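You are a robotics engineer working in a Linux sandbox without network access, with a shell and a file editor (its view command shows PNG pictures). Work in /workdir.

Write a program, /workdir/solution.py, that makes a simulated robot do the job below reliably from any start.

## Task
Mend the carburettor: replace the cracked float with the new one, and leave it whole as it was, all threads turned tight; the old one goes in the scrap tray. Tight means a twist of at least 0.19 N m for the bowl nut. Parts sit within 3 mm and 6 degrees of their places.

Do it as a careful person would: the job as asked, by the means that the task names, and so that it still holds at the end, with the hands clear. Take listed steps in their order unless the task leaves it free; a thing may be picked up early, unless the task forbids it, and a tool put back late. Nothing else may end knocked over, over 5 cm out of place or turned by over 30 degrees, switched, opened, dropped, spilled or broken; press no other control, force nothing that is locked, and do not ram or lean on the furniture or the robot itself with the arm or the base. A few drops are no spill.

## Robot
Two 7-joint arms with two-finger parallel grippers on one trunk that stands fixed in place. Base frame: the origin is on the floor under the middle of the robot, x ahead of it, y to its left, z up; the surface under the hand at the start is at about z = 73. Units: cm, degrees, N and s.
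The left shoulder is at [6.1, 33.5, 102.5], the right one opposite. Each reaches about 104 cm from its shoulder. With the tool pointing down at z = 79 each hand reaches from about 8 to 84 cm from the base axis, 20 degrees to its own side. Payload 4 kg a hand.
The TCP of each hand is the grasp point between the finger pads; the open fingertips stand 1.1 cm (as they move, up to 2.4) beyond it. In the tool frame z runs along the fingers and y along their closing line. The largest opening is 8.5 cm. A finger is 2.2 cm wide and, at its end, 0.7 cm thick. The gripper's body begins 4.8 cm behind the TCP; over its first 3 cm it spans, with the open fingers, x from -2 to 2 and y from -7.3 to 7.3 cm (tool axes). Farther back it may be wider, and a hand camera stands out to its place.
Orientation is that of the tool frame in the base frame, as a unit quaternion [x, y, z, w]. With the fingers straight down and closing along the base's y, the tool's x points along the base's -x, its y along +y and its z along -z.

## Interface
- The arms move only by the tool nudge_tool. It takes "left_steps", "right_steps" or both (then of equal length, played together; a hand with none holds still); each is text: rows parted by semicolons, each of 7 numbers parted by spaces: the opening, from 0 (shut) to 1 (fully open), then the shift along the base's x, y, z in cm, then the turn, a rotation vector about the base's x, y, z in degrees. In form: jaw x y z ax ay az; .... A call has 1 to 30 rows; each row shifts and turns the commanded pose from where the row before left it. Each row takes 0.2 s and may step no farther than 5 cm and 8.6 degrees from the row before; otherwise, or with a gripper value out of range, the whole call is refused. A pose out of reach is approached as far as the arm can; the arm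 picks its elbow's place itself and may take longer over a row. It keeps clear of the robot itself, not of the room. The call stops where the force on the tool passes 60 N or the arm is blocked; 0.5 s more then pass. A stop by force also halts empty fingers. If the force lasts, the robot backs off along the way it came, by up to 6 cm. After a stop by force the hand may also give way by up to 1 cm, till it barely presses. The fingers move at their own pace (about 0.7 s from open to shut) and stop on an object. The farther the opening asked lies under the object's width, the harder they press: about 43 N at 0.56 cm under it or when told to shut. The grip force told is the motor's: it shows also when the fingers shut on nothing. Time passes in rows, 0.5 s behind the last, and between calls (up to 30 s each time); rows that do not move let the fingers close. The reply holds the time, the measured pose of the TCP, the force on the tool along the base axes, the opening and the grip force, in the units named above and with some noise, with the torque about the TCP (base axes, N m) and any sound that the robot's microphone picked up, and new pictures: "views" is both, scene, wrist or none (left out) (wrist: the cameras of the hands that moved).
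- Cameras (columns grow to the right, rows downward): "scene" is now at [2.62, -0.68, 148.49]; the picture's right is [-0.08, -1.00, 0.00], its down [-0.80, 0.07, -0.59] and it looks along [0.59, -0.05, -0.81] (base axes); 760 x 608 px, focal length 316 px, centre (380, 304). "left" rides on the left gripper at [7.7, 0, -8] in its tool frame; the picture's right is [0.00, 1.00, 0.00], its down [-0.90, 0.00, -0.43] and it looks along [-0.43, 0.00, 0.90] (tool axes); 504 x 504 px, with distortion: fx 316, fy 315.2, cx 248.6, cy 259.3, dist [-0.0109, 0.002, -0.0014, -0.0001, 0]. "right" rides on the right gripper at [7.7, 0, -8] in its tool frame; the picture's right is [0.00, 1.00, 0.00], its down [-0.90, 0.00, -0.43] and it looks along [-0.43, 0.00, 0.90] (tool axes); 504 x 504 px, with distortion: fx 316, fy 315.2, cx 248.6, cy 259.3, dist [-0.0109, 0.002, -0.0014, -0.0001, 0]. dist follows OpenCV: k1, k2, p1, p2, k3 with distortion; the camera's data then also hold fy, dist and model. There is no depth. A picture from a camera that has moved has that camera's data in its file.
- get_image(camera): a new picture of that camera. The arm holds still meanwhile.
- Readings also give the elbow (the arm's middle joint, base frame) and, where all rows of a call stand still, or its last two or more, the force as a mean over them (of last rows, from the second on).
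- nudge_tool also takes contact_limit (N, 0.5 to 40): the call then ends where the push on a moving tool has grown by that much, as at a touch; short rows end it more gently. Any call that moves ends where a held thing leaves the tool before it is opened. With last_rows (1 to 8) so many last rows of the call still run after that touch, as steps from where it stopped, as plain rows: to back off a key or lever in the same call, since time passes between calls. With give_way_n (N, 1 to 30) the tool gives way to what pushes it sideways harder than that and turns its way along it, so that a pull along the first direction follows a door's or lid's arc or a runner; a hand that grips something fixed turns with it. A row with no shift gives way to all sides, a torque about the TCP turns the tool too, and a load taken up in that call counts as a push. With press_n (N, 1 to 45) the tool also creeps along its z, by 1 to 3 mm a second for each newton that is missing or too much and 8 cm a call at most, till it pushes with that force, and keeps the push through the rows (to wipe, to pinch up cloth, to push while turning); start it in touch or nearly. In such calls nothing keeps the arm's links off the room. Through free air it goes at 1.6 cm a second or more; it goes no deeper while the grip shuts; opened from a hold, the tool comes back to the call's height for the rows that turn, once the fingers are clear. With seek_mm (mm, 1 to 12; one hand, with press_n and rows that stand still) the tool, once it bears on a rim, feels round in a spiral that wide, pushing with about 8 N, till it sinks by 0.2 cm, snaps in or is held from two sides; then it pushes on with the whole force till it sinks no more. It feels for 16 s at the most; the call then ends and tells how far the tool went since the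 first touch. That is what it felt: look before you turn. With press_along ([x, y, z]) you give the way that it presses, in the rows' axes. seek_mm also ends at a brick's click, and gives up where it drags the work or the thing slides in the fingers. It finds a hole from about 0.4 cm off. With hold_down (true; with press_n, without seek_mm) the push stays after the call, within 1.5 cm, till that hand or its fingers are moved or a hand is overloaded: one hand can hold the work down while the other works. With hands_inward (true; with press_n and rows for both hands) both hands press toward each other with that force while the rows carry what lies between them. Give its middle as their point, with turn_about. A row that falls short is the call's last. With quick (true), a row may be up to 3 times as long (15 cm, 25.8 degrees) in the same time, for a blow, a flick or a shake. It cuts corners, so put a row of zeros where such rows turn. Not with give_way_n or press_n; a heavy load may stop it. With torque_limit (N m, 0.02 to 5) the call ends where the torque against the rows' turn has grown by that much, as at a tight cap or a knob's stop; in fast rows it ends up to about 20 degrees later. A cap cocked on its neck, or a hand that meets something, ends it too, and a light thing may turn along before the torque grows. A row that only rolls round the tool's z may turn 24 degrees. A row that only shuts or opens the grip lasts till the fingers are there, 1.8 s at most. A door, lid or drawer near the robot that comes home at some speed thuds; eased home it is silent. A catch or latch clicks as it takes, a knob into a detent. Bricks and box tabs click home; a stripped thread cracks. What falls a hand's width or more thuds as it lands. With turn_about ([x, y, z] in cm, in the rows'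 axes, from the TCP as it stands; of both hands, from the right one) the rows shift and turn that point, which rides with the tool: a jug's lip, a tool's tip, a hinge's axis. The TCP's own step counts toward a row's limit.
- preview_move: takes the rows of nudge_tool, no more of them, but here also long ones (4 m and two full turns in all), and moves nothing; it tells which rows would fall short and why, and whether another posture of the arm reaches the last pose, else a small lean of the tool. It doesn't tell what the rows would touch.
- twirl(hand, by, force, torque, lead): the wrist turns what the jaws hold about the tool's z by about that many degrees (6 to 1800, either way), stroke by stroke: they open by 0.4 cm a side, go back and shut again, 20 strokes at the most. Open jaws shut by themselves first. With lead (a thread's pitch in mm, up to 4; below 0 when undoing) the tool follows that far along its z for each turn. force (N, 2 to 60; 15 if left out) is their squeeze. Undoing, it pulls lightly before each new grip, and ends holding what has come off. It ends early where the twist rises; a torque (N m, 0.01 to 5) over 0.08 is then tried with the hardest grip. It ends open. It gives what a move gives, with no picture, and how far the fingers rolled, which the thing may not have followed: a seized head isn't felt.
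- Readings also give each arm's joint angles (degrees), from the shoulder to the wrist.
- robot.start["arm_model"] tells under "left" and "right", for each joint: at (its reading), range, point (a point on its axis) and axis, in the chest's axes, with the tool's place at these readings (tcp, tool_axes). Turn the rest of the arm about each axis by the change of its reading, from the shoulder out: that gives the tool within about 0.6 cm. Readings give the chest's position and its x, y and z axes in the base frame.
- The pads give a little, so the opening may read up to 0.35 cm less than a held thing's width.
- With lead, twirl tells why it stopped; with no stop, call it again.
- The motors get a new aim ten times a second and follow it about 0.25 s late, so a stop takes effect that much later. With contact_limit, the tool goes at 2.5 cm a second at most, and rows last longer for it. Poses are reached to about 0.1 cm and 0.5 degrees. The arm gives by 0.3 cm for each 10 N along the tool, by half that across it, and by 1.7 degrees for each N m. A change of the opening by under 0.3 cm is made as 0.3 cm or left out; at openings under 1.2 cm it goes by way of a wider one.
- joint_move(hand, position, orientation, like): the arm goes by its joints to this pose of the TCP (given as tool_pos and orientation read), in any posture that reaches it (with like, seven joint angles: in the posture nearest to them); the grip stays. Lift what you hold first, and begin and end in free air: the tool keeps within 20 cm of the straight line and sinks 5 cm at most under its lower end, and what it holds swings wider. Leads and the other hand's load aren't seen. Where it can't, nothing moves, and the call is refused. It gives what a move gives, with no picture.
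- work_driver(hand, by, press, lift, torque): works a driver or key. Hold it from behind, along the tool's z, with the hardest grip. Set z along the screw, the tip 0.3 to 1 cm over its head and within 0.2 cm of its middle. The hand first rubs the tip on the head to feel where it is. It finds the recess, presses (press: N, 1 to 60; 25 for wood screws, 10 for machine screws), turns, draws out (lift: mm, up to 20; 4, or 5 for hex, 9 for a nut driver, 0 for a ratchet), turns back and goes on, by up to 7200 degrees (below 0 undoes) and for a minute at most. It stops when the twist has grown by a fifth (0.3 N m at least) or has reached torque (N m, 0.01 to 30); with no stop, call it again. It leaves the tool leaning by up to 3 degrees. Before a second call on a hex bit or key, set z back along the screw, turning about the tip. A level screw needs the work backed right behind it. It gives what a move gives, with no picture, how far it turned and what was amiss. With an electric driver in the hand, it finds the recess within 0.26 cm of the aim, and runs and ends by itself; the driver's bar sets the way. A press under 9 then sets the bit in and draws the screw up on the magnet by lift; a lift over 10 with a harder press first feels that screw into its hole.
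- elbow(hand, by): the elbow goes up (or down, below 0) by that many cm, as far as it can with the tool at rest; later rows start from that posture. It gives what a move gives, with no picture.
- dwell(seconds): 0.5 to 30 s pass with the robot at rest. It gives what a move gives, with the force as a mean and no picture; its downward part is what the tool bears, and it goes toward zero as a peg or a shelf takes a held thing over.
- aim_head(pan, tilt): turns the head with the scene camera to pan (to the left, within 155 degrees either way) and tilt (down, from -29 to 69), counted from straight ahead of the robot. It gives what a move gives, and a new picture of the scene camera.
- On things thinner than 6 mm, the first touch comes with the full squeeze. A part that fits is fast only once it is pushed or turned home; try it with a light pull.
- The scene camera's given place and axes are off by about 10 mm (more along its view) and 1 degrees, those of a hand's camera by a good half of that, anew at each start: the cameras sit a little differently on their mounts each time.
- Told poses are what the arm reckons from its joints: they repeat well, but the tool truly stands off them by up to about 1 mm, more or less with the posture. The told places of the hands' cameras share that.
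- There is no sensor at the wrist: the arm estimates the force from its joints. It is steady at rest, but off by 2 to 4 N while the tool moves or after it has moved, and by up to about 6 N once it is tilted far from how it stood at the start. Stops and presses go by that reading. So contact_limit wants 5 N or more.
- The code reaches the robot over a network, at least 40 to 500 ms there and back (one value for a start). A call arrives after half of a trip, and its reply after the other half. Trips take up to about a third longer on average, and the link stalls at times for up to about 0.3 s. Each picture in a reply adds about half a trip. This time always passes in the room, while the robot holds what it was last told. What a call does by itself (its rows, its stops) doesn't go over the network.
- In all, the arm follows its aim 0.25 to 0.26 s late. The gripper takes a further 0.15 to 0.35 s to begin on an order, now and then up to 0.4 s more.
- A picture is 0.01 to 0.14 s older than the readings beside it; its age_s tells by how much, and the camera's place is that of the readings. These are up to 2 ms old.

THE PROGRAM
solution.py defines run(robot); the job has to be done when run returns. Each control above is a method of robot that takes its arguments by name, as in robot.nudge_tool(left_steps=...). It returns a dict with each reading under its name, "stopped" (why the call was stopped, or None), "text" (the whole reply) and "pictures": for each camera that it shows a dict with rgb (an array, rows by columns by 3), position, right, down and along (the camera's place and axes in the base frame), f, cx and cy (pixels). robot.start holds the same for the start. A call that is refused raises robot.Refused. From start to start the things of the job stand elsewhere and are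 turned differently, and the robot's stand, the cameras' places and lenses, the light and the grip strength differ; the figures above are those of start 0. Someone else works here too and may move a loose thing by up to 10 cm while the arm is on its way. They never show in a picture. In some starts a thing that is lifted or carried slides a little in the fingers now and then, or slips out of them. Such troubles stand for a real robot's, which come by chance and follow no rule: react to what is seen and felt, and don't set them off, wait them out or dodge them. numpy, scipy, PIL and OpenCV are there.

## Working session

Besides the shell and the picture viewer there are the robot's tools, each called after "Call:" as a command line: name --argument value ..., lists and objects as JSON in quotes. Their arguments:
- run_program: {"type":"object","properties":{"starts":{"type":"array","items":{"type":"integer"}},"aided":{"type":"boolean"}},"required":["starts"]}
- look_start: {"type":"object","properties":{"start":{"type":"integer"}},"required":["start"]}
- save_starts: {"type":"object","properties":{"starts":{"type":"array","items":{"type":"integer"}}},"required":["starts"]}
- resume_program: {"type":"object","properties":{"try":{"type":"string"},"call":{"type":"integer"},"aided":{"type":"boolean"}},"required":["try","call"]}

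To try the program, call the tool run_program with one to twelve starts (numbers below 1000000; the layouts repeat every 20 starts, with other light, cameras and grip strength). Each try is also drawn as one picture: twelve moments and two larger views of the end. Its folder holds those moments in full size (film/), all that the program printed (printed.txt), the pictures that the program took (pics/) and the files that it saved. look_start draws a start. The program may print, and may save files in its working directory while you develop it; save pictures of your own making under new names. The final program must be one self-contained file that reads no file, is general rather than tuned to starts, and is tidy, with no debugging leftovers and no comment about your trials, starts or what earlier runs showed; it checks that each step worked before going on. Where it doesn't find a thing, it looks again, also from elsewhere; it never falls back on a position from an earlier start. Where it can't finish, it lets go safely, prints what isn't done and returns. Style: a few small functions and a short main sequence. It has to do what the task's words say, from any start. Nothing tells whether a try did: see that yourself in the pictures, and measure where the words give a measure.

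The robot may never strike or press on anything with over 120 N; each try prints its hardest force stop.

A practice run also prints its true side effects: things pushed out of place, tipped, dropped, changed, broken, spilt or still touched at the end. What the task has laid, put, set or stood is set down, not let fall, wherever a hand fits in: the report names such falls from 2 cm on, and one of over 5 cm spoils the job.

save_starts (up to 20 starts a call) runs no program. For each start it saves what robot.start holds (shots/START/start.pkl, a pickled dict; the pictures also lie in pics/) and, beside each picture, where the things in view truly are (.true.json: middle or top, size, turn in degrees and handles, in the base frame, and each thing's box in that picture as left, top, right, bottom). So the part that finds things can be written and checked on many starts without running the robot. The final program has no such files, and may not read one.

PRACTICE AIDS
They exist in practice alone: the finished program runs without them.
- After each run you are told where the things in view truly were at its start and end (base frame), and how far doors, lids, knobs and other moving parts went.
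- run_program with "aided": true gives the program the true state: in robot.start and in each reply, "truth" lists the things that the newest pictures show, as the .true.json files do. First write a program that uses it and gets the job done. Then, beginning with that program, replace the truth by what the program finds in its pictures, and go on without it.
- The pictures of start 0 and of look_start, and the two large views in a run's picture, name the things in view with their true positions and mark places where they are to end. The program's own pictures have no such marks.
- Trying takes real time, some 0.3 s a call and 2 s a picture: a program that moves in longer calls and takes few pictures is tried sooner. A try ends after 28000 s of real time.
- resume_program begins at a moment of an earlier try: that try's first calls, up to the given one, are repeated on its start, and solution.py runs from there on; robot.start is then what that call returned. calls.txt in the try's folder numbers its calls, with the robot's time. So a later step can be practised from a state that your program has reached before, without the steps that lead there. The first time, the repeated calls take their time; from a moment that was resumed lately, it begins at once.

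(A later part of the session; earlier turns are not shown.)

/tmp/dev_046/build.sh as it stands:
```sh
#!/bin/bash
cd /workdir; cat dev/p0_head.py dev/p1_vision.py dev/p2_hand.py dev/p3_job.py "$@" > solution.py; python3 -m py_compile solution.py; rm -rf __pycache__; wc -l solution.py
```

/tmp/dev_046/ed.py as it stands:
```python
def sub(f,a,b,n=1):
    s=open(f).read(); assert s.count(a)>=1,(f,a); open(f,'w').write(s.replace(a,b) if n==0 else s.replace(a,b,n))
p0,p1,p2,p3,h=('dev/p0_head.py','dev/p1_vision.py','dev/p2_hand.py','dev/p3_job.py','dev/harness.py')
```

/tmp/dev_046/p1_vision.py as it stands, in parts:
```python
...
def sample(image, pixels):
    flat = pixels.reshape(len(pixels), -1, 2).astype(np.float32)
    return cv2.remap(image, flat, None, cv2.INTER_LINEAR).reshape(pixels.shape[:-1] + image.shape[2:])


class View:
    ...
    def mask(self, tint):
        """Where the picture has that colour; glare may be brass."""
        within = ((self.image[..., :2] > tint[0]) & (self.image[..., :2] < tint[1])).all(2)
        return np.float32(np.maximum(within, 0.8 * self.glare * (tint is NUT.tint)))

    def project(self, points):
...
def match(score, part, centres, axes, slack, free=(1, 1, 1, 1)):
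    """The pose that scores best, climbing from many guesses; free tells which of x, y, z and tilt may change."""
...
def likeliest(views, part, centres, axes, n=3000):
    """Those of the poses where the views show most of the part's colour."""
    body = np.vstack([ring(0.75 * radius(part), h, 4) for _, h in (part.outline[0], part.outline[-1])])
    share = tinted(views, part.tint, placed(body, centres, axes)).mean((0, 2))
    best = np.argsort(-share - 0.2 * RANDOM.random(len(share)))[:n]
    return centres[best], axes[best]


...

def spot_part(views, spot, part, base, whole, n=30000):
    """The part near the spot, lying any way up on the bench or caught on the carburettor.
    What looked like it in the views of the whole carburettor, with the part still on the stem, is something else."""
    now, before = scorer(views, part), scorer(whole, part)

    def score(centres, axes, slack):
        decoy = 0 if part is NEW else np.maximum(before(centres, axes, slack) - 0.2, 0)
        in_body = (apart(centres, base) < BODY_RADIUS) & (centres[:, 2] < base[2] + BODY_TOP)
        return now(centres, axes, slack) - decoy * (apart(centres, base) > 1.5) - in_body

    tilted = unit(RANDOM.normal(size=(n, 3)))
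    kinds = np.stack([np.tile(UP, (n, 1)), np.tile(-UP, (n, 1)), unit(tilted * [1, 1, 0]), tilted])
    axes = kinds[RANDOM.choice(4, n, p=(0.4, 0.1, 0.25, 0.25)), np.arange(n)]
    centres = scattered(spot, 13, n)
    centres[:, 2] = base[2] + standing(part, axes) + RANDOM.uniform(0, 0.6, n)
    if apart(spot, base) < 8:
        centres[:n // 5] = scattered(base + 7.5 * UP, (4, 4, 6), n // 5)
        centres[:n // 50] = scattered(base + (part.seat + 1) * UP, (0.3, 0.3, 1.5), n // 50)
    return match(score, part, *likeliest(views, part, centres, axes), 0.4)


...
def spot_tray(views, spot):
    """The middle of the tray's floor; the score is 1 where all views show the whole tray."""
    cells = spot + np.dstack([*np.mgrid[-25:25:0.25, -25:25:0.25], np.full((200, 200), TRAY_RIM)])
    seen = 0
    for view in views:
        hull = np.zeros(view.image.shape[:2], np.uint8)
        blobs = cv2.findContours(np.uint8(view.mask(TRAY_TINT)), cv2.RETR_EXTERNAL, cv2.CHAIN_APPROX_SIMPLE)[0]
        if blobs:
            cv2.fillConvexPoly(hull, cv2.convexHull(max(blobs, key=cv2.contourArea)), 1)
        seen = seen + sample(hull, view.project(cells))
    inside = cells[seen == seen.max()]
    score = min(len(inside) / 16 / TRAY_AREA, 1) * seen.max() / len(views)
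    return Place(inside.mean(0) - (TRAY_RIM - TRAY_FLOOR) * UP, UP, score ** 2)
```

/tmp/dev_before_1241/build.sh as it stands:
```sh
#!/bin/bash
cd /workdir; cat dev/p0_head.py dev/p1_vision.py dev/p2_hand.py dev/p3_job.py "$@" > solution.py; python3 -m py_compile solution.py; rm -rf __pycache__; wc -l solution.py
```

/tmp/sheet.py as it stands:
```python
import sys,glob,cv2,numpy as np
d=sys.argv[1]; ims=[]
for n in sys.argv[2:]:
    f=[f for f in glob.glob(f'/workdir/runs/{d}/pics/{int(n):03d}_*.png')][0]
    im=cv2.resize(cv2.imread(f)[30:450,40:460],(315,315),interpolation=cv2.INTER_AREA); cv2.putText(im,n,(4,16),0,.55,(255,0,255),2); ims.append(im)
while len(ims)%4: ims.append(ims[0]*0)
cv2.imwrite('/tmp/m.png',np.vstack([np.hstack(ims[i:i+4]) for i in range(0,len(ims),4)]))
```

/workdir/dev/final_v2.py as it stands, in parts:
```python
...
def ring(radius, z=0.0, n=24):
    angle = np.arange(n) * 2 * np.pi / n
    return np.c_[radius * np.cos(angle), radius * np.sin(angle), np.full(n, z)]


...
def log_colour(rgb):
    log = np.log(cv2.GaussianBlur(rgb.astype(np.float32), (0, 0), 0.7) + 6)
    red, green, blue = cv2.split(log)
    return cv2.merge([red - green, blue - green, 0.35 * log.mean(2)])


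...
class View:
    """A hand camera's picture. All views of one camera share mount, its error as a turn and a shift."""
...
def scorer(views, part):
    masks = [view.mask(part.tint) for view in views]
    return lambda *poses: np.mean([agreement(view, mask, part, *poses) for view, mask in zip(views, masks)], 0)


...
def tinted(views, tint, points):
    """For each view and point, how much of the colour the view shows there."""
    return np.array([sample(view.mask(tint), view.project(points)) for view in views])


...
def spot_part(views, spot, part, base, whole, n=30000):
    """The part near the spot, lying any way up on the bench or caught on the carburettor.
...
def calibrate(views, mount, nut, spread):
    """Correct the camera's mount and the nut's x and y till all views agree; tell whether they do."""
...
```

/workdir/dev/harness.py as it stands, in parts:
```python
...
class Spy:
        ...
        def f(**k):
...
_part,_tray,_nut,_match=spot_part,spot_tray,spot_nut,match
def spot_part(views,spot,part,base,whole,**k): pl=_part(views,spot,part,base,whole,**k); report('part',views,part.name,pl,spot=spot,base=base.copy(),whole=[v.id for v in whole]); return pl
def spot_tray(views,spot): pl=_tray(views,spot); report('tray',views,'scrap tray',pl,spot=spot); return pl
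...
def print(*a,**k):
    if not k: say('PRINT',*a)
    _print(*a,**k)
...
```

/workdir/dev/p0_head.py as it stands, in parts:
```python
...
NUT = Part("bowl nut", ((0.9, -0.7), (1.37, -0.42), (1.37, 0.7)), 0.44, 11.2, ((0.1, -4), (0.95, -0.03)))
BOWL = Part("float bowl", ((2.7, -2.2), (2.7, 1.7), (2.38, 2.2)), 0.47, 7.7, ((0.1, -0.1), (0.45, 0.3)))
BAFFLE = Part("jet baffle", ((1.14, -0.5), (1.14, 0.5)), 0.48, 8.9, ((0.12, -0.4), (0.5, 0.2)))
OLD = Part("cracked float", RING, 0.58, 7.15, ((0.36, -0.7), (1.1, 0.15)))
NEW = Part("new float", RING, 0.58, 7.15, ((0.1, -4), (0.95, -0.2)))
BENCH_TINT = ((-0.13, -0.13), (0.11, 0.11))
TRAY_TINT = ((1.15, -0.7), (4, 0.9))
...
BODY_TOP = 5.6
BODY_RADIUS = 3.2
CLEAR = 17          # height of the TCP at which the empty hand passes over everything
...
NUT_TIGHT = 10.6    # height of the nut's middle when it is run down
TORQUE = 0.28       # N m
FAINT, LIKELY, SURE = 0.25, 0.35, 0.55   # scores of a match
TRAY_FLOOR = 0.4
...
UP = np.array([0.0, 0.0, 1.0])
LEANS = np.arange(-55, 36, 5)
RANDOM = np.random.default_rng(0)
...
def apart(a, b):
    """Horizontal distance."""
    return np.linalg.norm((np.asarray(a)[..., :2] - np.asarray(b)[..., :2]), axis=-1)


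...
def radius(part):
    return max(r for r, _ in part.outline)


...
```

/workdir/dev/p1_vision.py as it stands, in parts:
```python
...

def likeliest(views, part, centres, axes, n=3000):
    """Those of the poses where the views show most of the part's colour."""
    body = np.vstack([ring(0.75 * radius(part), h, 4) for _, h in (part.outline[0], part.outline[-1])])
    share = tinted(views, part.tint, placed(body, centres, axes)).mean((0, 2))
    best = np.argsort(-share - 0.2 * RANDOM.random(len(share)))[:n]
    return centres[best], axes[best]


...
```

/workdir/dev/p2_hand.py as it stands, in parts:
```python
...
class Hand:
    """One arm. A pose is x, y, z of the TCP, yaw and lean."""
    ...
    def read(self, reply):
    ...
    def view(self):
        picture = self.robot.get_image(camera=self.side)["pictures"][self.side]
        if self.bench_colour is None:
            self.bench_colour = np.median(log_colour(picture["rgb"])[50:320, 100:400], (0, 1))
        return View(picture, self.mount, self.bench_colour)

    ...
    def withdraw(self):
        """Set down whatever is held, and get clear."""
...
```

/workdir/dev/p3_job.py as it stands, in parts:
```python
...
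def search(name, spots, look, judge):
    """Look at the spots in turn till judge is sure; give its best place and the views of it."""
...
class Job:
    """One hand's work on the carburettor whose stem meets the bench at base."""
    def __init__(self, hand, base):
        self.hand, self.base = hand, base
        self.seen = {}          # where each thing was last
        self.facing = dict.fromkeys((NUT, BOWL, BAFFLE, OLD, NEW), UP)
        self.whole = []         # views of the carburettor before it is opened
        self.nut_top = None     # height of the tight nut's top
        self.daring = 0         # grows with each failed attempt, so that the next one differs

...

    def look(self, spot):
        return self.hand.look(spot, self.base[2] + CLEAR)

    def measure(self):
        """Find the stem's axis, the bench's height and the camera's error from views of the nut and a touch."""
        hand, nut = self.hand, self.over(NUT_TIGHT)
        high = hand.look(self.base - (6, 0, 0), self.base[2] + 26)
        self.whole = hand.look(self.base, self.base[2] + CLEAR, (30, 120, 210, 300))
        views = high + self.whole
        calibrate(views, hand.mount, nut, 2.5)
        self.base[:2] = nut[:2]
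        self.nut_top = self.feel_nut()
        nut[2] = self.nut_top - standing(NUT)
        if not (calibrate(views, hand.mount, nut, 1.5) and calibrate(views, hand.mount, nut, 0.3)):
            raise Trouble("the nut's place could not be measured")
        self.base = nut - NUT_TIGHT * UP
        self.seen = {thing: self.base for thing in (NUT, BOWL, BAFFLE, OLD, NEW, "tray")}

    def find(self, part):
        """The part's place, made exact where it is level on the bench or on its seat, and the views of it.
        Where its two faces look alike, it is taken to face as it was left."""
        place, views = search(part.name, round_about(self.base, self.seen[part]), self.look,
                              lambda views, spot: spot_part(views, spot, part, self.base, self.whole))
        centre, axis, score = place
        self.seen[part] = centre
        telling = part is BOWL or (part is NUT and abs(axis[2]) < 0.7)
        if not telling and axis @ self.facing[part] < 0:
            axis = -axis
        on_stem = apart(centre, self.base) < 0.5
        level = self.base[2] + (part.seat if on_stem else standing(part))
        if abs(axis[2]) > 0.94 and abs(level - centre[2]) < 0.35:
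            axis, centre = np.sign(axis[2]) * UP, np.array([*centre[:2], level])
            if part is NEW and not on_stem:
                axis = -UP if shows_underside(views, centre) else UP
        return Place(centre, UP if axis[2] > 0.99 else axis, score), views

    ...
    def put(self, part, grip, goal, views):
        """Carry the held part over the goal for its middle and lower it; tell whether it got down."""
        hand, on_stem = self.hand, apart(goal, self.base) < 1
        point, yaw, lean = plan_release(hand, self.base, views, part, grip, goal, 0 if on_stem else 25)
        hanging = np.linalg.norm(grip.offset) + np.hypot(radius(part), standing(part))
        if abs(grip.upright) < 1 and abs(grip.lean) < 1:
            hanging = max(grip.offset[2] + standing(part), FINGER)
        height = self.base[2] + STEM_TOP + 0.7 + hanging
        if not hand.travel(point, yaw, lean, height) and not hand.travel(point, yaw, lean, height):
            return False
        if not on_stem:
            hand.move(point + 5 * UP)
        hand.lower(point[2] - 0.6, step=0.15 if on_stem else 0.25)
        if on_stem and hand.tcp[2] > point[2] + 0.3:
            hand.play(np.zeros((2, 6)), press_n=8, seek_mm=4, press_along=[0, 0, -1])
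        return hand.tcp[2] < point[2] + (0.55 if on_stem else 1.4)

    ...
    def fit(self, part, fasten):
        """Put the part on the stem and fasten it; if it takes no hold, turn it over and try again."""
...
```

```bash
cd /workdir; cat > /tmp/off.py <<'EOF'
import sys,json,glob,numpy as np,cv2,importlib.util
sp=importlib.util.spec_from_file_location('s',sys.argv[1]); s=importlib.util.module_from_spec(sp); sp.loader.exec_module(s)
np.set_printoptions(precision=1,suppress=True)
d='/workdir/runs/061_start35415/pics/'
def pic(n):
    p=json.load(open(d+f'{n:03d}_left.json')); p['rgb']=cv2.imread(d+f'{n:03d}_left.png')[...,::-1].copy(); return p
mount=np.zeros(6); ref=np.median(s.log_colour(pic(5)['rgb'])[50:320,100:400],(0,1))
V=lambda *n:[s.View(pic(k),mount,ref) for k in n]
whole=V(17,20,22,25); nut=np.array([54.2,0,83.6]); views=V(10,12,15)+whole
for k in (2.5,1.5,.3): s.calibrate(views,mount,nut,k)
base=nut-s.NUT_TIGHT*s.UP
for ids,spot in [((462,464,466),(42,0)),((520,522,524),(54,0)),((526,528,531),(66.5,12)),((549,551,553),(67,24)),((555,557,560),(53,35.3)),((589,591,593),(42,0)),((595,597,599),(37,0)),((607,609,611),(66.5,12)),((630,632,634),(67,24)),((778,780,782),(66.5,12)),((784,787,789),(67,24))]:
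    v=V(*ids); p=s.spot_part(v,np.array([*spot,73.]),s.NUT,base,whole)
    around=s.tinted(v,s.BENCH_TINT,np.array([*p.centre[:2],base[2]])+s.ring(2.4)).max(0).mean()
    print(ids,'%.2f'%p.score,p.centre,p.axis,'bench round %.2f'%around,[round(float(s.scorer([x],s.NUT)(p.centre[None],p.axis[None],.03)[0]),2) for x in v])
EOF
python3 /tmp/off.py dev/final_v2.py; python3 /tmp/sheet.py 061_start35415 526 531 541 549 555 572 589 770
```

```text
(462, 464, 466) 0.87 [48.1  4.2 73.7] [-0.1 -0.   1. ] bench round 1.00 [0.94, 0.79, 0.89]
(520, 522, 524) 0.53 [66.  11.7 75.5] [-0.1 -0.1  1. ] bench round 0.00 [0.72, 0.6, 0.28]
(526, 528, 531) 0.62 [66.8 24.7 74. ] [ 0.1 -1.  -0.3] bench round 0.59 [0.63, 0.62, 0.61]
(549, 551, 553) 0.73 [53.3 35.1 74.9] [-0.7  0.4  0.6] bench round 0.00 [0.49, 0.84, 0.85]
(555, 557, 560) 0.80 [53.1 35.4 74.8] [-0.1 -0.2  1. ] bench round 0.00 [0.83, 0.79, 0.79]
(589, 591, 593) 0.31 [41.2  0.1 73.6] [-0.8  0.5  0.4] bench round 1.00 [0.18, 0.57, 0.17]
(595, 597, 599) 0.32 [42.  -0.3 73.3] [ 0.6 -0.8  0.3] bench round 1.00 [0.25, 0.13, 0.59]
(607, 609, 611) 0.61 [66.8 24.8 74.1] [ 0.  -1.  -0.2] bench round 0.59 [0.62, 0.63, 0.58]
(630, 632, 634) 0.55 [66.7 11.7 75. ] [ 0.3 -0.6 -0.7] bench round 0.00 [0.68, 0.55, 0.41]
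(778, 780, 782) 0.54 [66.8 24.8 73.9] [0.1 1.  0. ] bench round 0.58 [0.6, 0.53, 0.48]
(784, 787, 789) 0.58 [66.8 11.7 75. ] [ 0.5 -0.5 -0.7] bench round 0.00 [0.7, 0.62, 0.4]
```

View /tmp/m.png

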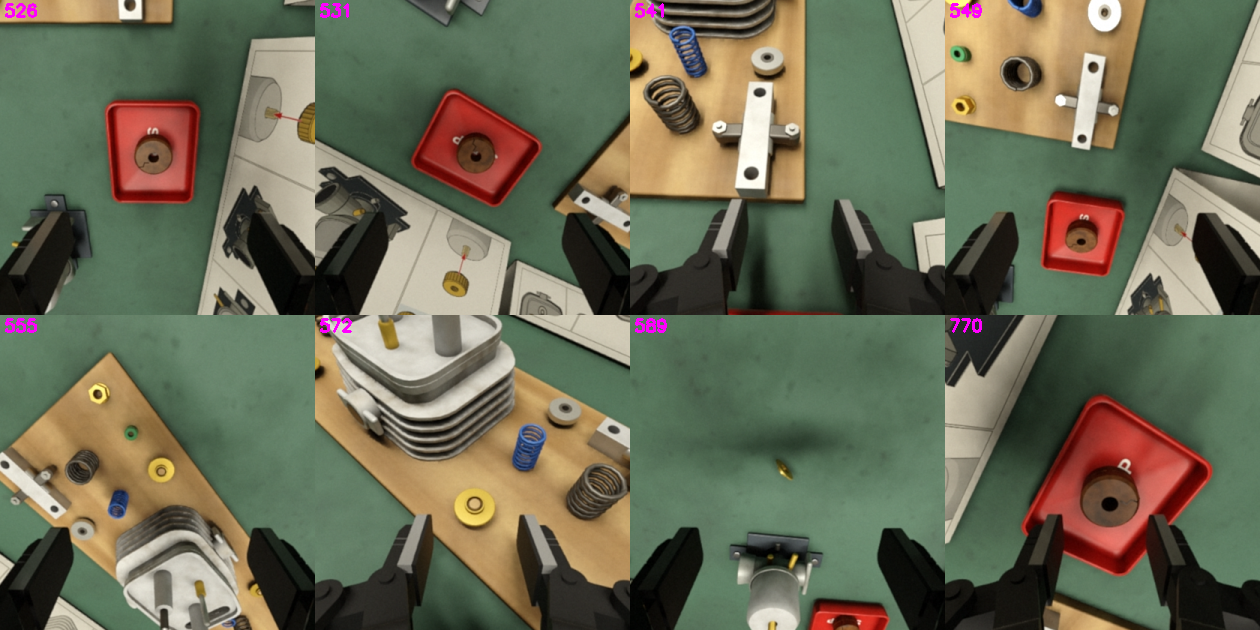

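```bash
cd /workdir; python3 - <<'EOF'
exec(open('dev/ed.py').read())
sub(p0,'LEANS = np.arange','CELLS = np.dstack([*np.mgrid[-45:45:0.25, -45:45:0.25], np.zeros((360, 360))])   # of the bench, round the stem\nLEANS = np.arange')
sub(p1,'''def spot_part(views, spot, part, base, whole, n=30000):
    """The part near the spot, lying any way up on the bench or caught on the carburettor.
''','''def spot_part(views, spot, part, base, whole, occupied, n=30000):
    """The part near the spot, any way up, on the bench or caught on the carburettor, where that is not occupied.
''')
sub(p1,'''        in_body = (apart(centres, base) < BODY_RADIUS) & (centres[:, 2] < base[2] + BODY_TOP)
        return now(centres, axes, slack) - decoy * (apart(centres, base) > 1.5) - in_body
''','''        return now(centres, axes, slack) - decoy * (apart(centres, base) > 1.5) - occupied(part, centres)
''')
sub(p1,'''    return match(score, part, *likeliest(views, part, centres, axes), 0.4)
''','''    free_first = np.argsort(occupied(part, centres), kind="stable")[:max(3000, (~occupied(part, centres)).sum())]
    return match(score, part, *likeliest(views, part, centres[free_first], axes[free_first]), 0.4)
''')
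sub(p3,'''        self.nut_top = None ''','''        self.bare = np.zeros(CELLS.shape[:2], np.uint8)   # the cells in which the bench has been seen
        self.nut_top = None ''')
sub(p3,'''    def look(self, spot):
        return self.hand.look(spot, self.base[2] + CLEAR)
''','''    def note_bare(self, views):
        self.bare |= tinted(views, BENCH_TINT, self.base + CELLS).max(0) > 0.9

    def look(self, spot):
        views = self.hand.look(spot, self.base[2] + CLEAR)
        self.note_bare(views)
        return views

    def occupied(self, part, points):
        """Whether something else than the part is at the points: the carburettor's body, another part,
        or a thing that has always hidden the bench."""
        off_stem = apart(points, self.base)
        in_body = (off_stem < BODY_RADIUS) & (points[:, 2] < self.base[2] + BODY_TOP)
        others = [apart(points, spot) < 1.5 for thing, spot in self.seen.items() if thing not in (part, "tray")]
        bare = sample(cv2.erode(self.bare, np.ones((3, 3))), (points - self.base - CELLS[0, 0])[:, 1::-1] * 4)
        hidden = (bare == 0) & (apart(points, self.seen["tray"]) > 7) & (part is not NEW)
        return in_body | (off_stem > 8) & (np.any(others, 0) | hidden)
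''')
sub(p3,'''        self.seen = {thing: self.base for''','''        self.note_bare(views)
        self.seen = {thing: self.base for''')
sub(p3,'''lambda views, spot: spot_part(views, spot, part, self.base, self.whole))''','''lambda views, spot: spot_part(views, spot, part, self.base, self.whole, self.occupied))''')
sub(p3,'''        if on_stem and hand.tcp[2] > point[2] + 0.3:''','''        if on_stem and hand.tcp[2] > point[2] + (0.12 if part is NUT else 0.3):''')
sub(h,'''def spot_part(views,spot,part,base,whole,**k): pl=_part(views,spot,part,base,whole,**k);''','''def spot_part(views,spot,part,base,whole,occ,**k): pl=_part(views,spot,part,base,whole,occ,**k);''')
EOF
cat dev/p0_head.py dev/p1_vision.py dev/p2_hand.py dev/p3_job.py > /tmp/cand.py
cat > /tmp/bare.py <<'EOF'
import sys,glob,pickle,numpy as np,cv2,time
sys.path.insert(0,'/tmp'); import cand as s
np.set_printoptions(precision=1,suppress=True)
P={p.name:p for p in (s.NUT,s.BOWL,s.BAFFLE,s.OLD,s.NEW)}; maps=[]; n=0
for d in [d for a in sys.argv[1:] for d in sorted(glob.glob(f'/workdir/runs/{a}*'))]:
    log=pickle.load(open(d+'/log.pkl','rb')); k,m=next((k,e) for k,e in enumerate(log) if e['kind']=='measure')
    V=lambda i:s.View(log[i]['pic'],m['mount'],log[i]['ref'])
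    job=s.Job(None,m['base']); job.note_bare([V(i) for i in range(k-7,k)]); first=job.bare.copy()
    job.seen={t:job.base for t in (*P.values(),'tray')}; bad=[]
    for e in log[k+1:]:
        if e['kind'] in('part','tray'): job.note_bare([V(i) for i in e['ids']])
        if e['kind']=='tray' and e['place'][2]>.55: job.seen['tray']=e['place'][0]
        if e['kind']=='part' and e['truth']:
            c=np.array(e['truth']['centre']); p=P[e['name']]; n+=1
            if job.occupied(p,c+np.array([[0,0,0],[.2,.2,0],[-.2,.2,0],[.2,-.2,0],[-.2,-.2,0]])).any(): bad.append((p.name,c-job.base))
            if e['place'][2]>.55: job.seen[p]=e['place'][0]
    if bad: print(d[-14:],bad)
    maps.append(cv2.resize((first*128+cv2.erode(job.bare,np.ones((3,3)))*127)[::-1,::-1],(210,210),interpolation=cv2.INTER_AREA))
print(n,'finds')
while len(maps)%6: maps.append(maps[0]*0)
cv2.imwrite('/tmp/m.png',np.vstack([np.hstack(maps[i:i+6]) for i in range(0,min(len(maps),24),6)]))
EOF
time python3 /tmp/bare.py 060 033 046 034
```

```text
Traceback (most recent call last):
  File "/tmp/bare.py", line 6, in <module>
    log=pickle.load(open(d+'/log.pkl','rb')); k,m=next((k,e) for k,e in enumerate(log) if e['kind']=='measure')
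                                                  ~~~~^^^^^^^^^^^^^^^^^^^^^^^^^^^^^^^^^^^^^^^^^^^^^^^^^^^^^^^^^
StopIteration

real	0m0.485s
user	0m0.521s
sys	0m0.125s
```

View /tmp/m.png

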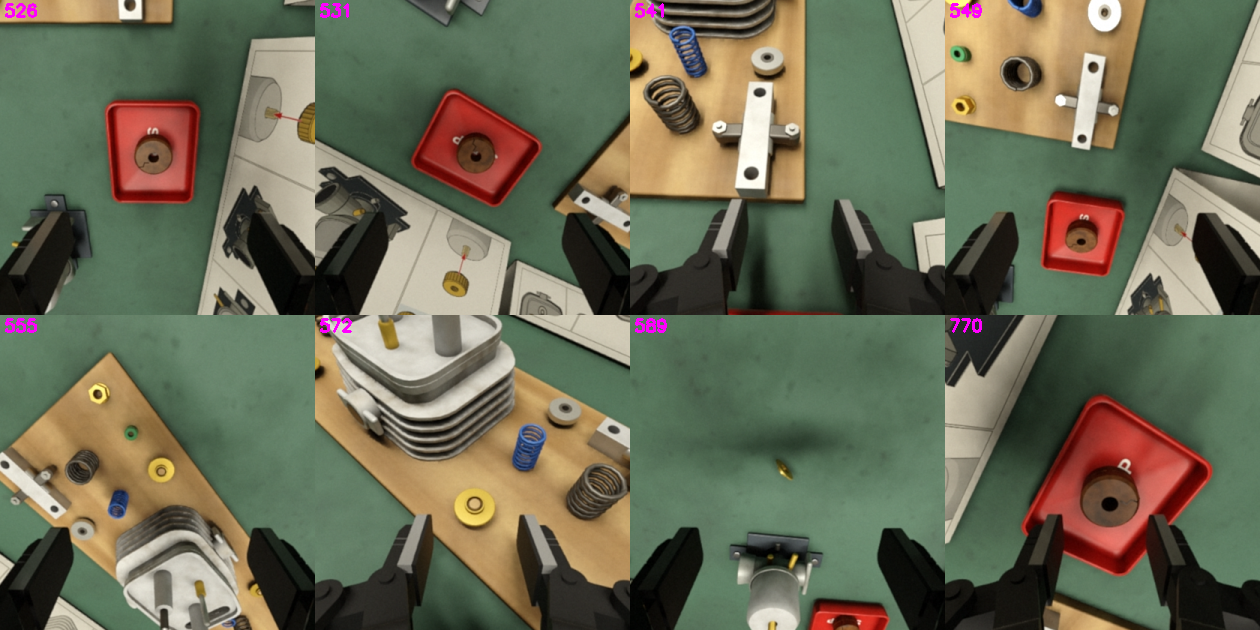

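```bash
cd /workdir; sed -i "s/k,m=next((k,e) for k,e in enumerate(log) if e\['kind'\]=='measure')/m=next(e for e in log if e['kind']=='part'); k=m['whole'][-1]+1/; s/for e in log\[k+1:\]/for e in log[k:]/" /tmp/bare.py; time python3 /tmp/bare.py 060 033 046 034
```

```text
Traceback (most recent call last):
  File "/tmp/bare.py", line 6, in <module>
    log=pickle.load(open(d+'/log.pkl','rb')); m=next(e for e in log if e['kind']=='part'); k=m['whole'][-1]+1
                                                ~~~~^^^^^^^^^^^^^^^^^^^^^^^^^^^^^^^^^^^^^
StopIteration

real	1m14.683s
user	1m13.837s
sys	0m1.927s
```

View /tmp/m.png

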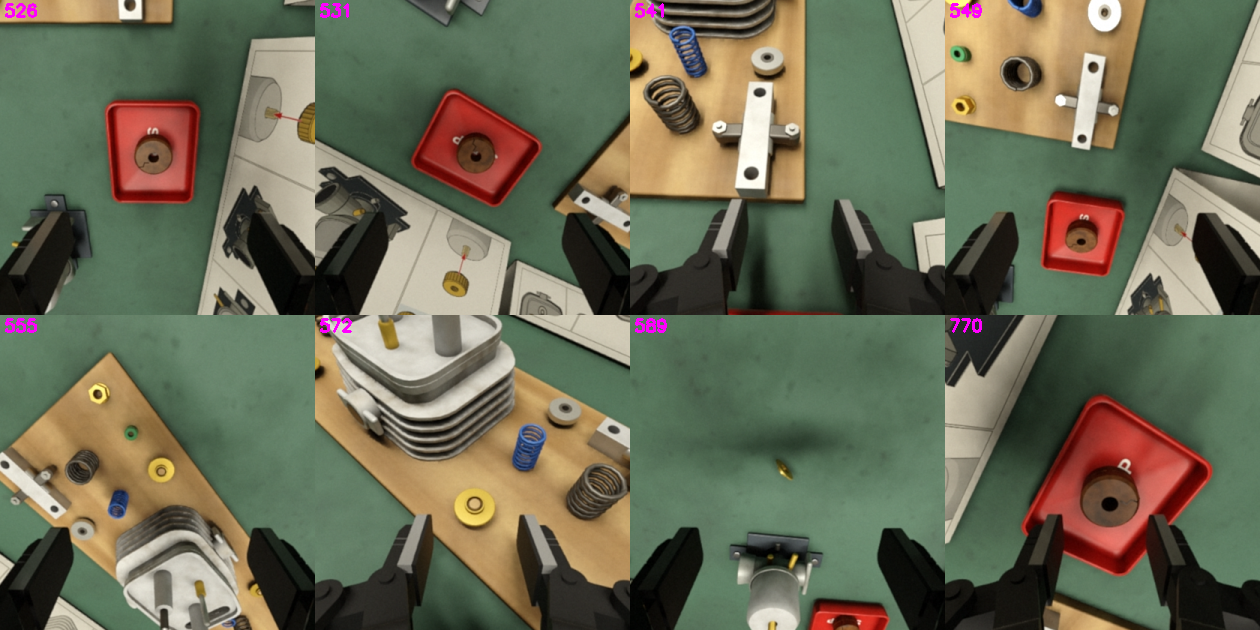

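```bash
cd /workdir; sed -i "s/m=next(e for e in log if e\['kind'\]=='part'); k=m\['whole'\]\[-1\]+1/m=next((e for e in log if e['kind']=='part'),None)\n    if m is None: continue\n    k=m['whole'][-1]+1/" /tmp/bare.py; rm /tmp/m.png; time python3 /tmp/bare.py 060 033 046 034 && ls -la /tmp/m.png
```

```text
710 finds
-rw-r--r-- 1 agent agent 188939 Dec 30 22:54 /tmp/m.png
real	1m29.205s
user	1m28.736s
sys	0m1.891s
```

View /tmp/m.png

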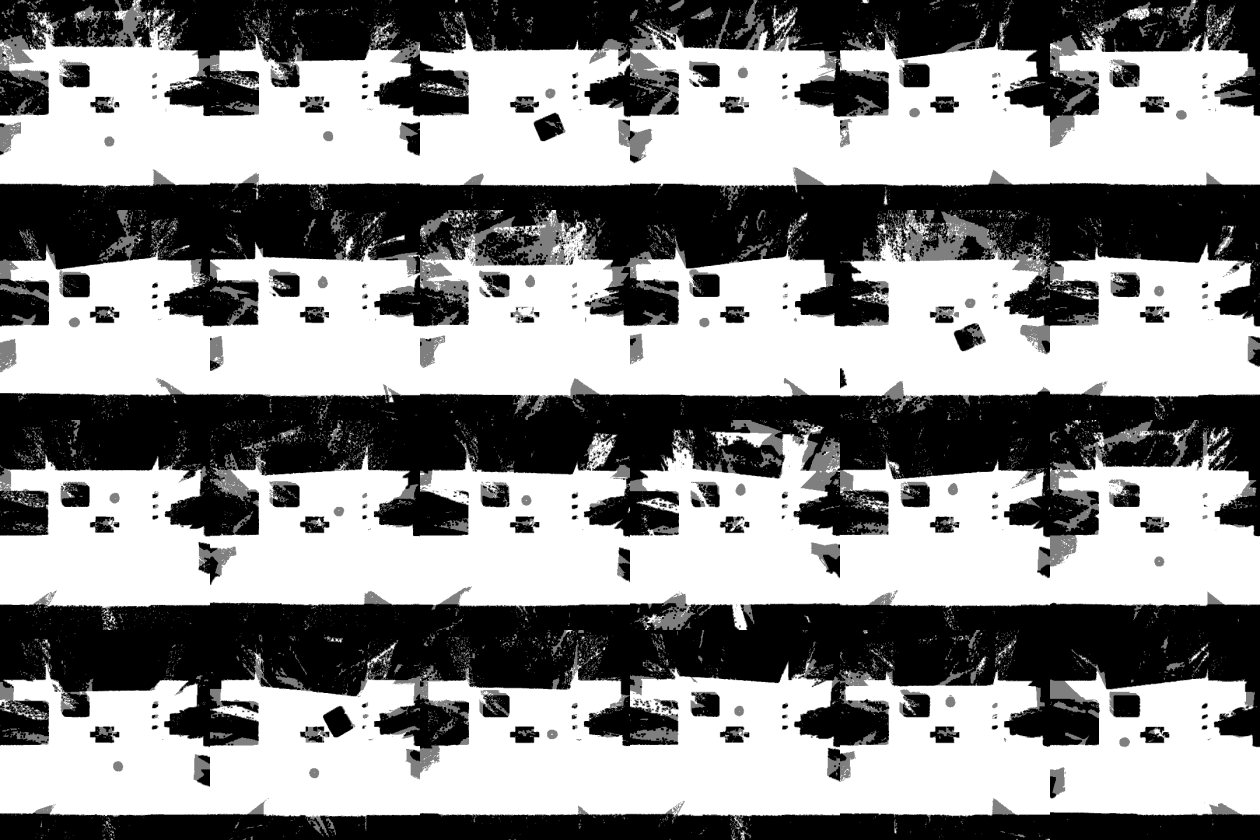

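```bash
cd /workdir; python3 - <<'EOF'
exec(open('dev/ed.py').read())
sub(p3,'''        self.bare |= tinted(views, BENCH_TINT, self.base + CELLS).max(0) > 0.9
''','''        for view in views:
            bench = (view.mask(BENCH_TINT) > 0) & (np.abs(view.image[..., 2]) < 0.2)
            self.bare |= sample(np.uint8(bench), view.project(self.base + CELLS))
''')
EOF
cat dev/p0_head.py dev/p1_vision.py dev/p2_hand.py dev/p3_job.py > /tmp/cand.py; rm /tmp/m.png; python3 /tmp/bare.py 060 033 046 034
python3 - <<'EOF'
s=open('/tmp/off.py').read()
s=s.replace("base=nut-s.NUT_TIGHT*s.UP\n","""base=nut-s.NUT_TIGHT*s.UP
job=s.Job(None,base); job.note_bare(views); job.seen={t:base for t in (s.NUT,s.BOWL,s.BAFFLE,s.NEW)}; job.seen[s.OLD]=job.seen['tray']=np.array([66.3,12.1,74.4])
job.note_bare(V(*[int(f[len(d):][:3]) for f in glob.glob(d+'*_left.png') if 30<int(f[len(d):][:3])<460]))
""").replace("base,whole)","base,whole,job.occupied)")
open('/tmp/off2.py','w').write(s)
EOF
time python3 /tmp/off2.py /tmp/cand.py
```

```text
710 finds
(462, 464, 466) 0.87 [48.1  4.2 73.8] [-0. -0.  1.] bench round 1.00 [0.94, 0.79, 0.89]
(520, 522, 524) 0.48 [65.3 11.  76.3] [0.7 0.7 0.2] bench round 0.00 [0.58, 0.48, 0.38]
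(526, 528, 531) 0.37 [53.8 23.4 75.8] [-0.6  0.5  0.6] bench round 0.60 [0.04, 0.48, 0.61]
(549, 551, 553) 0.37 [67.  10.6 73.7] [ 0.3 -0.9  0.3] bench round 0.00 [0.45, 0.2, 0.47]
(555, 557, 560) 0.29 [53.8 23.9 72.4] [ 0.4  0.6 -0.7] bench round 0.46 [0.07, 0.18, 0.61]
(589, 591, 593) 0.31 [41.1 -0.  74.5] [-0.7  0.7 -0.1] bench round 1.00 [0.29, 0.36, 0.28]
(595, 597, 599) 0.31 [41.8 -0.4 73.5] [-0.6  0.8 -0.3] bench round 1.00 [0.22, 0.18, 0.53]
(607, 609, 611) 0.36 [66.7 23.9 74.8] [-0.4  0.9  0.3] bench round 0.67 [0.16, 0.45, 0.48]
(630, 632, 634) 0.36 [65.7 10.7 74.3] [ 0.4  0.8 -0.5] bench round 0.00 [0.51, 0.46, 0.1]
(778, 780, 782) 0.37 [65.9 23.  76. ] [-0.1  0.8  0.6] bench round 0.67 [0.52, 0.51, 0.08]
(784, 787, 789) 0.36 [67.  10.8 73.9] [ 0.8 -0.6  0. ] bench round 0.00 [0.49, 0.38, 0.22]
real	0m53.876s
user	0m46.532s
sys	0m7.962s
```

View /tmp/m.png

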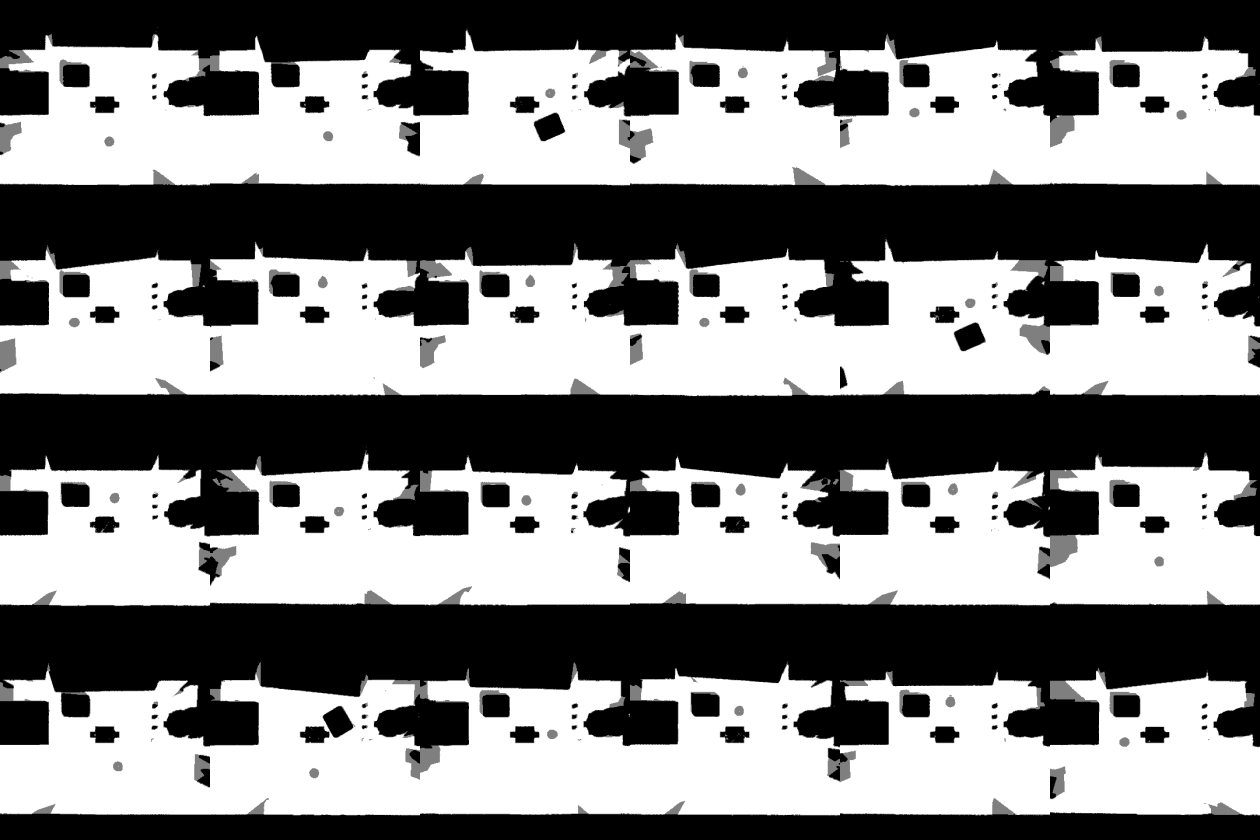

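```bash
cd /workdir; python3 - <<'EOF'
import glob,re,numpy as np
# scores of true and false matches in all logged runs
T=[];F=[]
for f in glob.glob('runs/0[2-6]*/dev.txt'):
    if int(f[5:8])<28: continue
    for l in open(f):
        m=re.search(r' part \d+ (.*?) (\d\.\d\d) \[.*tilt (\d+) (?:err \[(.*)\] (\d+)|unseen)',l)
        if not m: continue
        ok=m[4] and np.linalg.norm(np.array(m[4].split(),float))<0.7
        (T if ok else F).append((float(m[2]),m[1],m[5]))
print(len(T),sorted(T)[:25]); print(len(F),sorted(F,key=lambda x:-x[0])[:25])
EOF
```

```text
885 [(0.43, 'float bowl', '90'), (0.53, 'new float', '0'), (0.53, 'new float', '0'), (0.54, 'new float', '0'), (0.55, 'new float', '0'), (0.56, 'float bowl', '0'), (0.56, 'float bowl', '180'), (0.61, 'float bowl', '180'), (0.61, 'float bowl', '90'), (0.62, 'new float', '0'), (0.64, 'float bowl', '90'), (0.65, 'bowl nut', '0'), (0.65, 'bowl nut', '0'), (0.65, 'cracked float', '0'), (0.65, 'cracked float', '0'), (0.65, 'cracked float', '90'), (0.65, 'cracked float', '90'), (0.65, 'cracked float', '90'), (0.65, 'float bowl', '0'), (0.65, 'float bowl', '90'), (0.65, 'float bowl', '90'), (0.65, 'float bowl', '90'), (0.65, 'float bowl', '90'), (0.65, 'float bowl', '90'), (0.66, 'bowl nut', '0')]
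119 [(0.96, 'new float', None), (0.95, 'new float', None), (0.95, 'new float', None), (0.95, 'new float', None), (0.95, 'new float', None), (0.95, 'new float', None), (0.95, 'new float', None), (0.95, 'bowl nut', None), (0.95, 'new float', None), (0.95, 'new float', None), (0.94, 'bowl nut', None), (0.94, 'new float', None), (0.94, 'new float', None), (0.94, 'new float', None), (0.93, 'bowl nut', None), (0.92, 'bowl nut', None), (0.92, 'bowl nut', None), (0.92, 'bowl nut', None), (0.91, 'bowl nut', None), (0.91, 'bowl nut', None), (0.91, 'bowl nut', None), (0.91, 'bowl nut', None), (0.91, 'bowl nut', None), (0.9, 'new float', None), (0.9, 'new float', None)]
```

```bash
cd /workdir; python3 - <<'EOF'
exec(open('dev/ed.py').read())
sub(p1,'''    free_first = np.argsort(occupied(part, centres), kind="stable")[:max(3000, (~occupied(part, centres)).sum())]
    return match(score, part, *likeliest(views, part, centres[free_first], axes[free_first]), 0.4)
''','''    return match(score, part, *likeliest(views, part, centres, axes, occupied(part, centres)), 0.4)
''')
sub(p1,'''def likeliest(views, part, centres, axes, n=3000):
    """Those of the poses where the views show most of the part's colour."""''','''def likeliest(views, part, centres, axes, barred=0, n=3000):
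    """Those of the poses, not barred, where the views show most of the part's colour."""''')
sub(p1,'best = np.argsort(-share - 0.2','best = np.argsort(barred - share - 0.2')
sub(p0,'0.25, 0.35, 0.55','0.25, 0.42, 0.55')
sub(p3,'''        others = [apart(points, spot) < 1.5 for thing, spot in self.seen.items() if thing not in (part, "tray")]
''','''        others = [apart(points, self.seen[other]) < radius(other) + 0.3 for other in PARTS if other is not part]
''')
sub(p3,'dict.fromkeys((NUT, BOWL, BAFFLE, OLD, NEW), UP)','dict.fromkeys(PARTS, UP)')
sub(p3,'{thing: self.base for thing in (NUT, BOWL, BAFFLE, OLD, NEW, "tray")}','dict.fromkeys((*PARTS, "tray"), self.base)')
sub(p0,'BENCH_TINT =','PARTS = NUT, BOWL, BAFFLE, OLD, NEW\nBENCH_TINT =')
EOF
cat dev/drop.py
cat > dev/x.py <<'EOF'


def main(robot):
    import json,glob
    d='/workdir/runs/061_start35415/pics/'
    def pic(n):
        p=json.load(open(d+f'{n:03d}_left.json')); p['rgb']=cv2.imread(d+f'{n:03d}_left.png')[...,::-1].copy(); return p
    hand=Hand(robot,'left'); hand.opening=hand.width; hand.bench_colour=np.median(log_colour(pic(5)['rgb'])[50:320,100:400],(0,1))
    def V(*n):
        vs=[View(pic(k),hand.mount,hand.bench_colour) for k in n]
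        for v in vs: v.id=0; v.truth={}
        return vs
    whole=V(17,20,22,25); nut=np.array([54.2,0,83.6]); views=V(10,12,15)+whole
    for k in (2.5,1.5,.3): calibrate(views,hand.mount,nut,k)
    job=Job(hand,nut-NUT_TIGHT*UP); job.whole=whole; job.note_bare(views); job.seen=dict.fromkeys(PARTS,job.base); job.seen[OLD]=job.seen['tray']=np.array([66.3,12.1,74.4])
    job.note_bare(V(*[int(f[len(d):][:3]) for f in glob.glob(d+'*_left.png') if 30<int(f[len(d):][:3])<460]))
    try: job.fit(NUT,job.tighten_nut)
    except Trouble as e: print(e)
    hand.withdraw()
EOF
dev/build.sh dev/harness.py dev/x.py
```

```text
# dev: let go of things in mid carry
import random as _r
DROP=[None,0]; _take=Job.take; _play=Hand.play
def take(s,part,place,grip):
    DROP[0]=None; _take(s,part,place,grip)
    if _r.random()<PDROP and DROP[1]<MAXDROP: DROP[0]=NOW[0]+_r.uniform(.5,7)
def play(h,rows,**o):
    if h.held_width and DROP[0] is not None and not o:
        i=max(int((DROP[0]-NOW[0])/.22),0)
        if i<len(rows) or NOW[0]+.22*len(rows)+.6>DROP[0]:
            i=min(i,len(rows)-1); rows=list(rows[:i+3])[:28]; w=(h.width+1)/WIDEST; DROP[0]=None; DROP[1]+=1
            text="; ".join(" ".join(f"{v:.4f}" for v in (0 if k<i else min(w,1),*row)) for k,row in enumerate(rows))
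            h.held_width=0; h.read(h.robot.nudge_tool(**{h.side+'_steps':text})); h.opening=w*WIDEST; _play(h,np.zeros((2,6)))
            raise Retry('DROP at %s'%h.tcp)
    _play(h,rows,**o)
Job.take=take; Hand.play=play
PDROP=.55; MAXDROP=9
920 solution.py
```

Call:
resume_program --try "061_start35415" --call 465 --aided true

```text
start 35415: the program ran to its end; ended at 1176 s after 74 calls; force stops 0; side effects: carb nut on the floor; picture: runs/067_start35415/film.png
truly, at the start (base frame, cm): new float middle [45.1, -15.6, 74.0], turned -77.0 degrees; float bowl middle [54.2, 0.0, 80.7], turned -90.0 degrees; bowl nut middle [54.2, 0.0, 83.6], turned -90.0 degrees; scrap tray top [66.2, 12.0, 73.4], turned -90.0 degrees; flange nut middle [52.9, 26.0, 74.8], turned -90.0 degrees; stem seal middle [52.9, 30.5, 74.8], turned -90.0 degrees; outer valve spring middle [58.6, 30.0, 75.9], turned -90.0 degrees; spring seat middle [52.9, 35.3, 75.2], turned -90.0 degrees; inner valve spring middle [58.6, 35.3, 75.9], turned -90.0 degrees; rocker carrier middle [64.5, 28.2, 75.1], turned -90.0 degrees; variator boss middle [51.7, -21.0, 74.9], turned -90.0 degrees; spring retainer middle [64.7, 35.7, 74.8], turned -90.0 degrees; lapped cylinder head middle [59.1, 46.6, 80.6], turned -90.0 degrees; scrap tray middle [66.2, 12.0, 74.2], turned -90.0 degrees; plate slide middle [57.2, -20.9, 73.8], turned -90.0 degrees; plate slide middle [61.7, -20.9, 73.8], turned -90.0 degrees
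truly, at the end (base frame, cm): float bowl middle [54.2, 0.1, 80.7], turned -132.0 degrees; cracked float middle [66.3, 12.1, 74.4], turned -144.0 degrees; scrap tray top [66.2, 12.0, 73.4], turned -90.0 degrees; roller weight middle [51.7, -54.0, 74.7], turned -90.0 degrees; roller weight middle [51.7, -49.5, 74.7], turned -90.0 degrees; spring seat middle [52.9, 57.7, 75.2], turned -90.0 degrees; lapped cylinder head middle [59.1, 46.6, 80.6], turned -90.0 degrees; roller weight middle [51.7, -45.0, 74.7], turned -90.0 degrees; inner valve spring middle [58.6, 57.7, 75.9], turned -90.0 degrees; roller weight middle [56.7, -54.0, 74.7], turned -90.0 degrees; roller weight middle [56.7, -49.5, 74.7], turned -90.0 degrees; roller holder middle [54.2, -49.5, 73.5], turned -90.0 degrees; roller weight middle [56.7, -45.0, 74.7], turned -90.0 degrees; parts board middle [58.9, 46.5, 74.2], turned -90.0 degrees; spring seat middle [52.9, 35.3, 75.2], turned -90.0 degrees; inner valve spring middle [58.6, 35.3, 75.9], turned -90.0 degrees
the bowl nut was not found
```

```bash
cd /workdir; cp dev/final_v2.py solution.py; d=$(ls -d runs/* | tail -1); cut -c1-90 $d/dev.txt
```

```text
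1012 part 3 bowl nut 0.18 [51.43  2.84 76.13] tilt 93 err [ -36.17 -135.16   75.43] 180
1025 part 7 bowl nut 0.24 [68.4  13.19 72.49] tilt 87 err [ -19.2  -124.81   71.79] 180
1039 part 11 bowl nut 0.37 [52.36 23.84 75.38] tilt 55 err [ -35.24 -114.16   74.68] 180
1052 part 15 bowl nut 0.22 [52.4  23.95 76.1 ] tilt 78 err [ -35.2  -114.05   75.4 ] 180
1067 part 19 bowl nut 0.15 [ 66.35 -20.21  74.34] tilt 114 err [ -21.25 -158.21   73.64] 1
1082 part 23 bowl nut 0.10 [ 49.85 -11.24  74.07] tilt 118 err [ -37.75 -149.24   73.37] 1
1097 part 27 bowl nut 0.17 [ 57.4  -20.29  74.05] tilt 83 err [ -30.2  -158.29   73.35] 18
1111 part 31 bowl nut 0.35 [66.77 23.95 74.73] tilt 67 err [ -20.83 -114.05   74.03] 180
1124 part 35 bowl nut 0.20 [53.87 23.95 75.86] tilt 86 err [ -33.73 -114.05   75.16] 180
1140 part 39 bowl nut 0.08 [ 45.34 -28.69  74.28] tilt 113 err [ -42.26 -166.69   73.58] 1
1154 part 43 bowl nut 0.34 [49.93 25.28 74.97] tilt 68 err [ -37.67 -112.72   74.27] 180
1168 part 47 bowl nut 0.17 [49.93 37.68 76.1 ] tilt 77 err [ -37.67 -100.32   75.4 ] 180
1168 PRINT the bowl nut was not found
```

```bash
cd /workdir; dev/build.sh dev/harness.py dev/drop.py
```

```text
919 solution.py
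```

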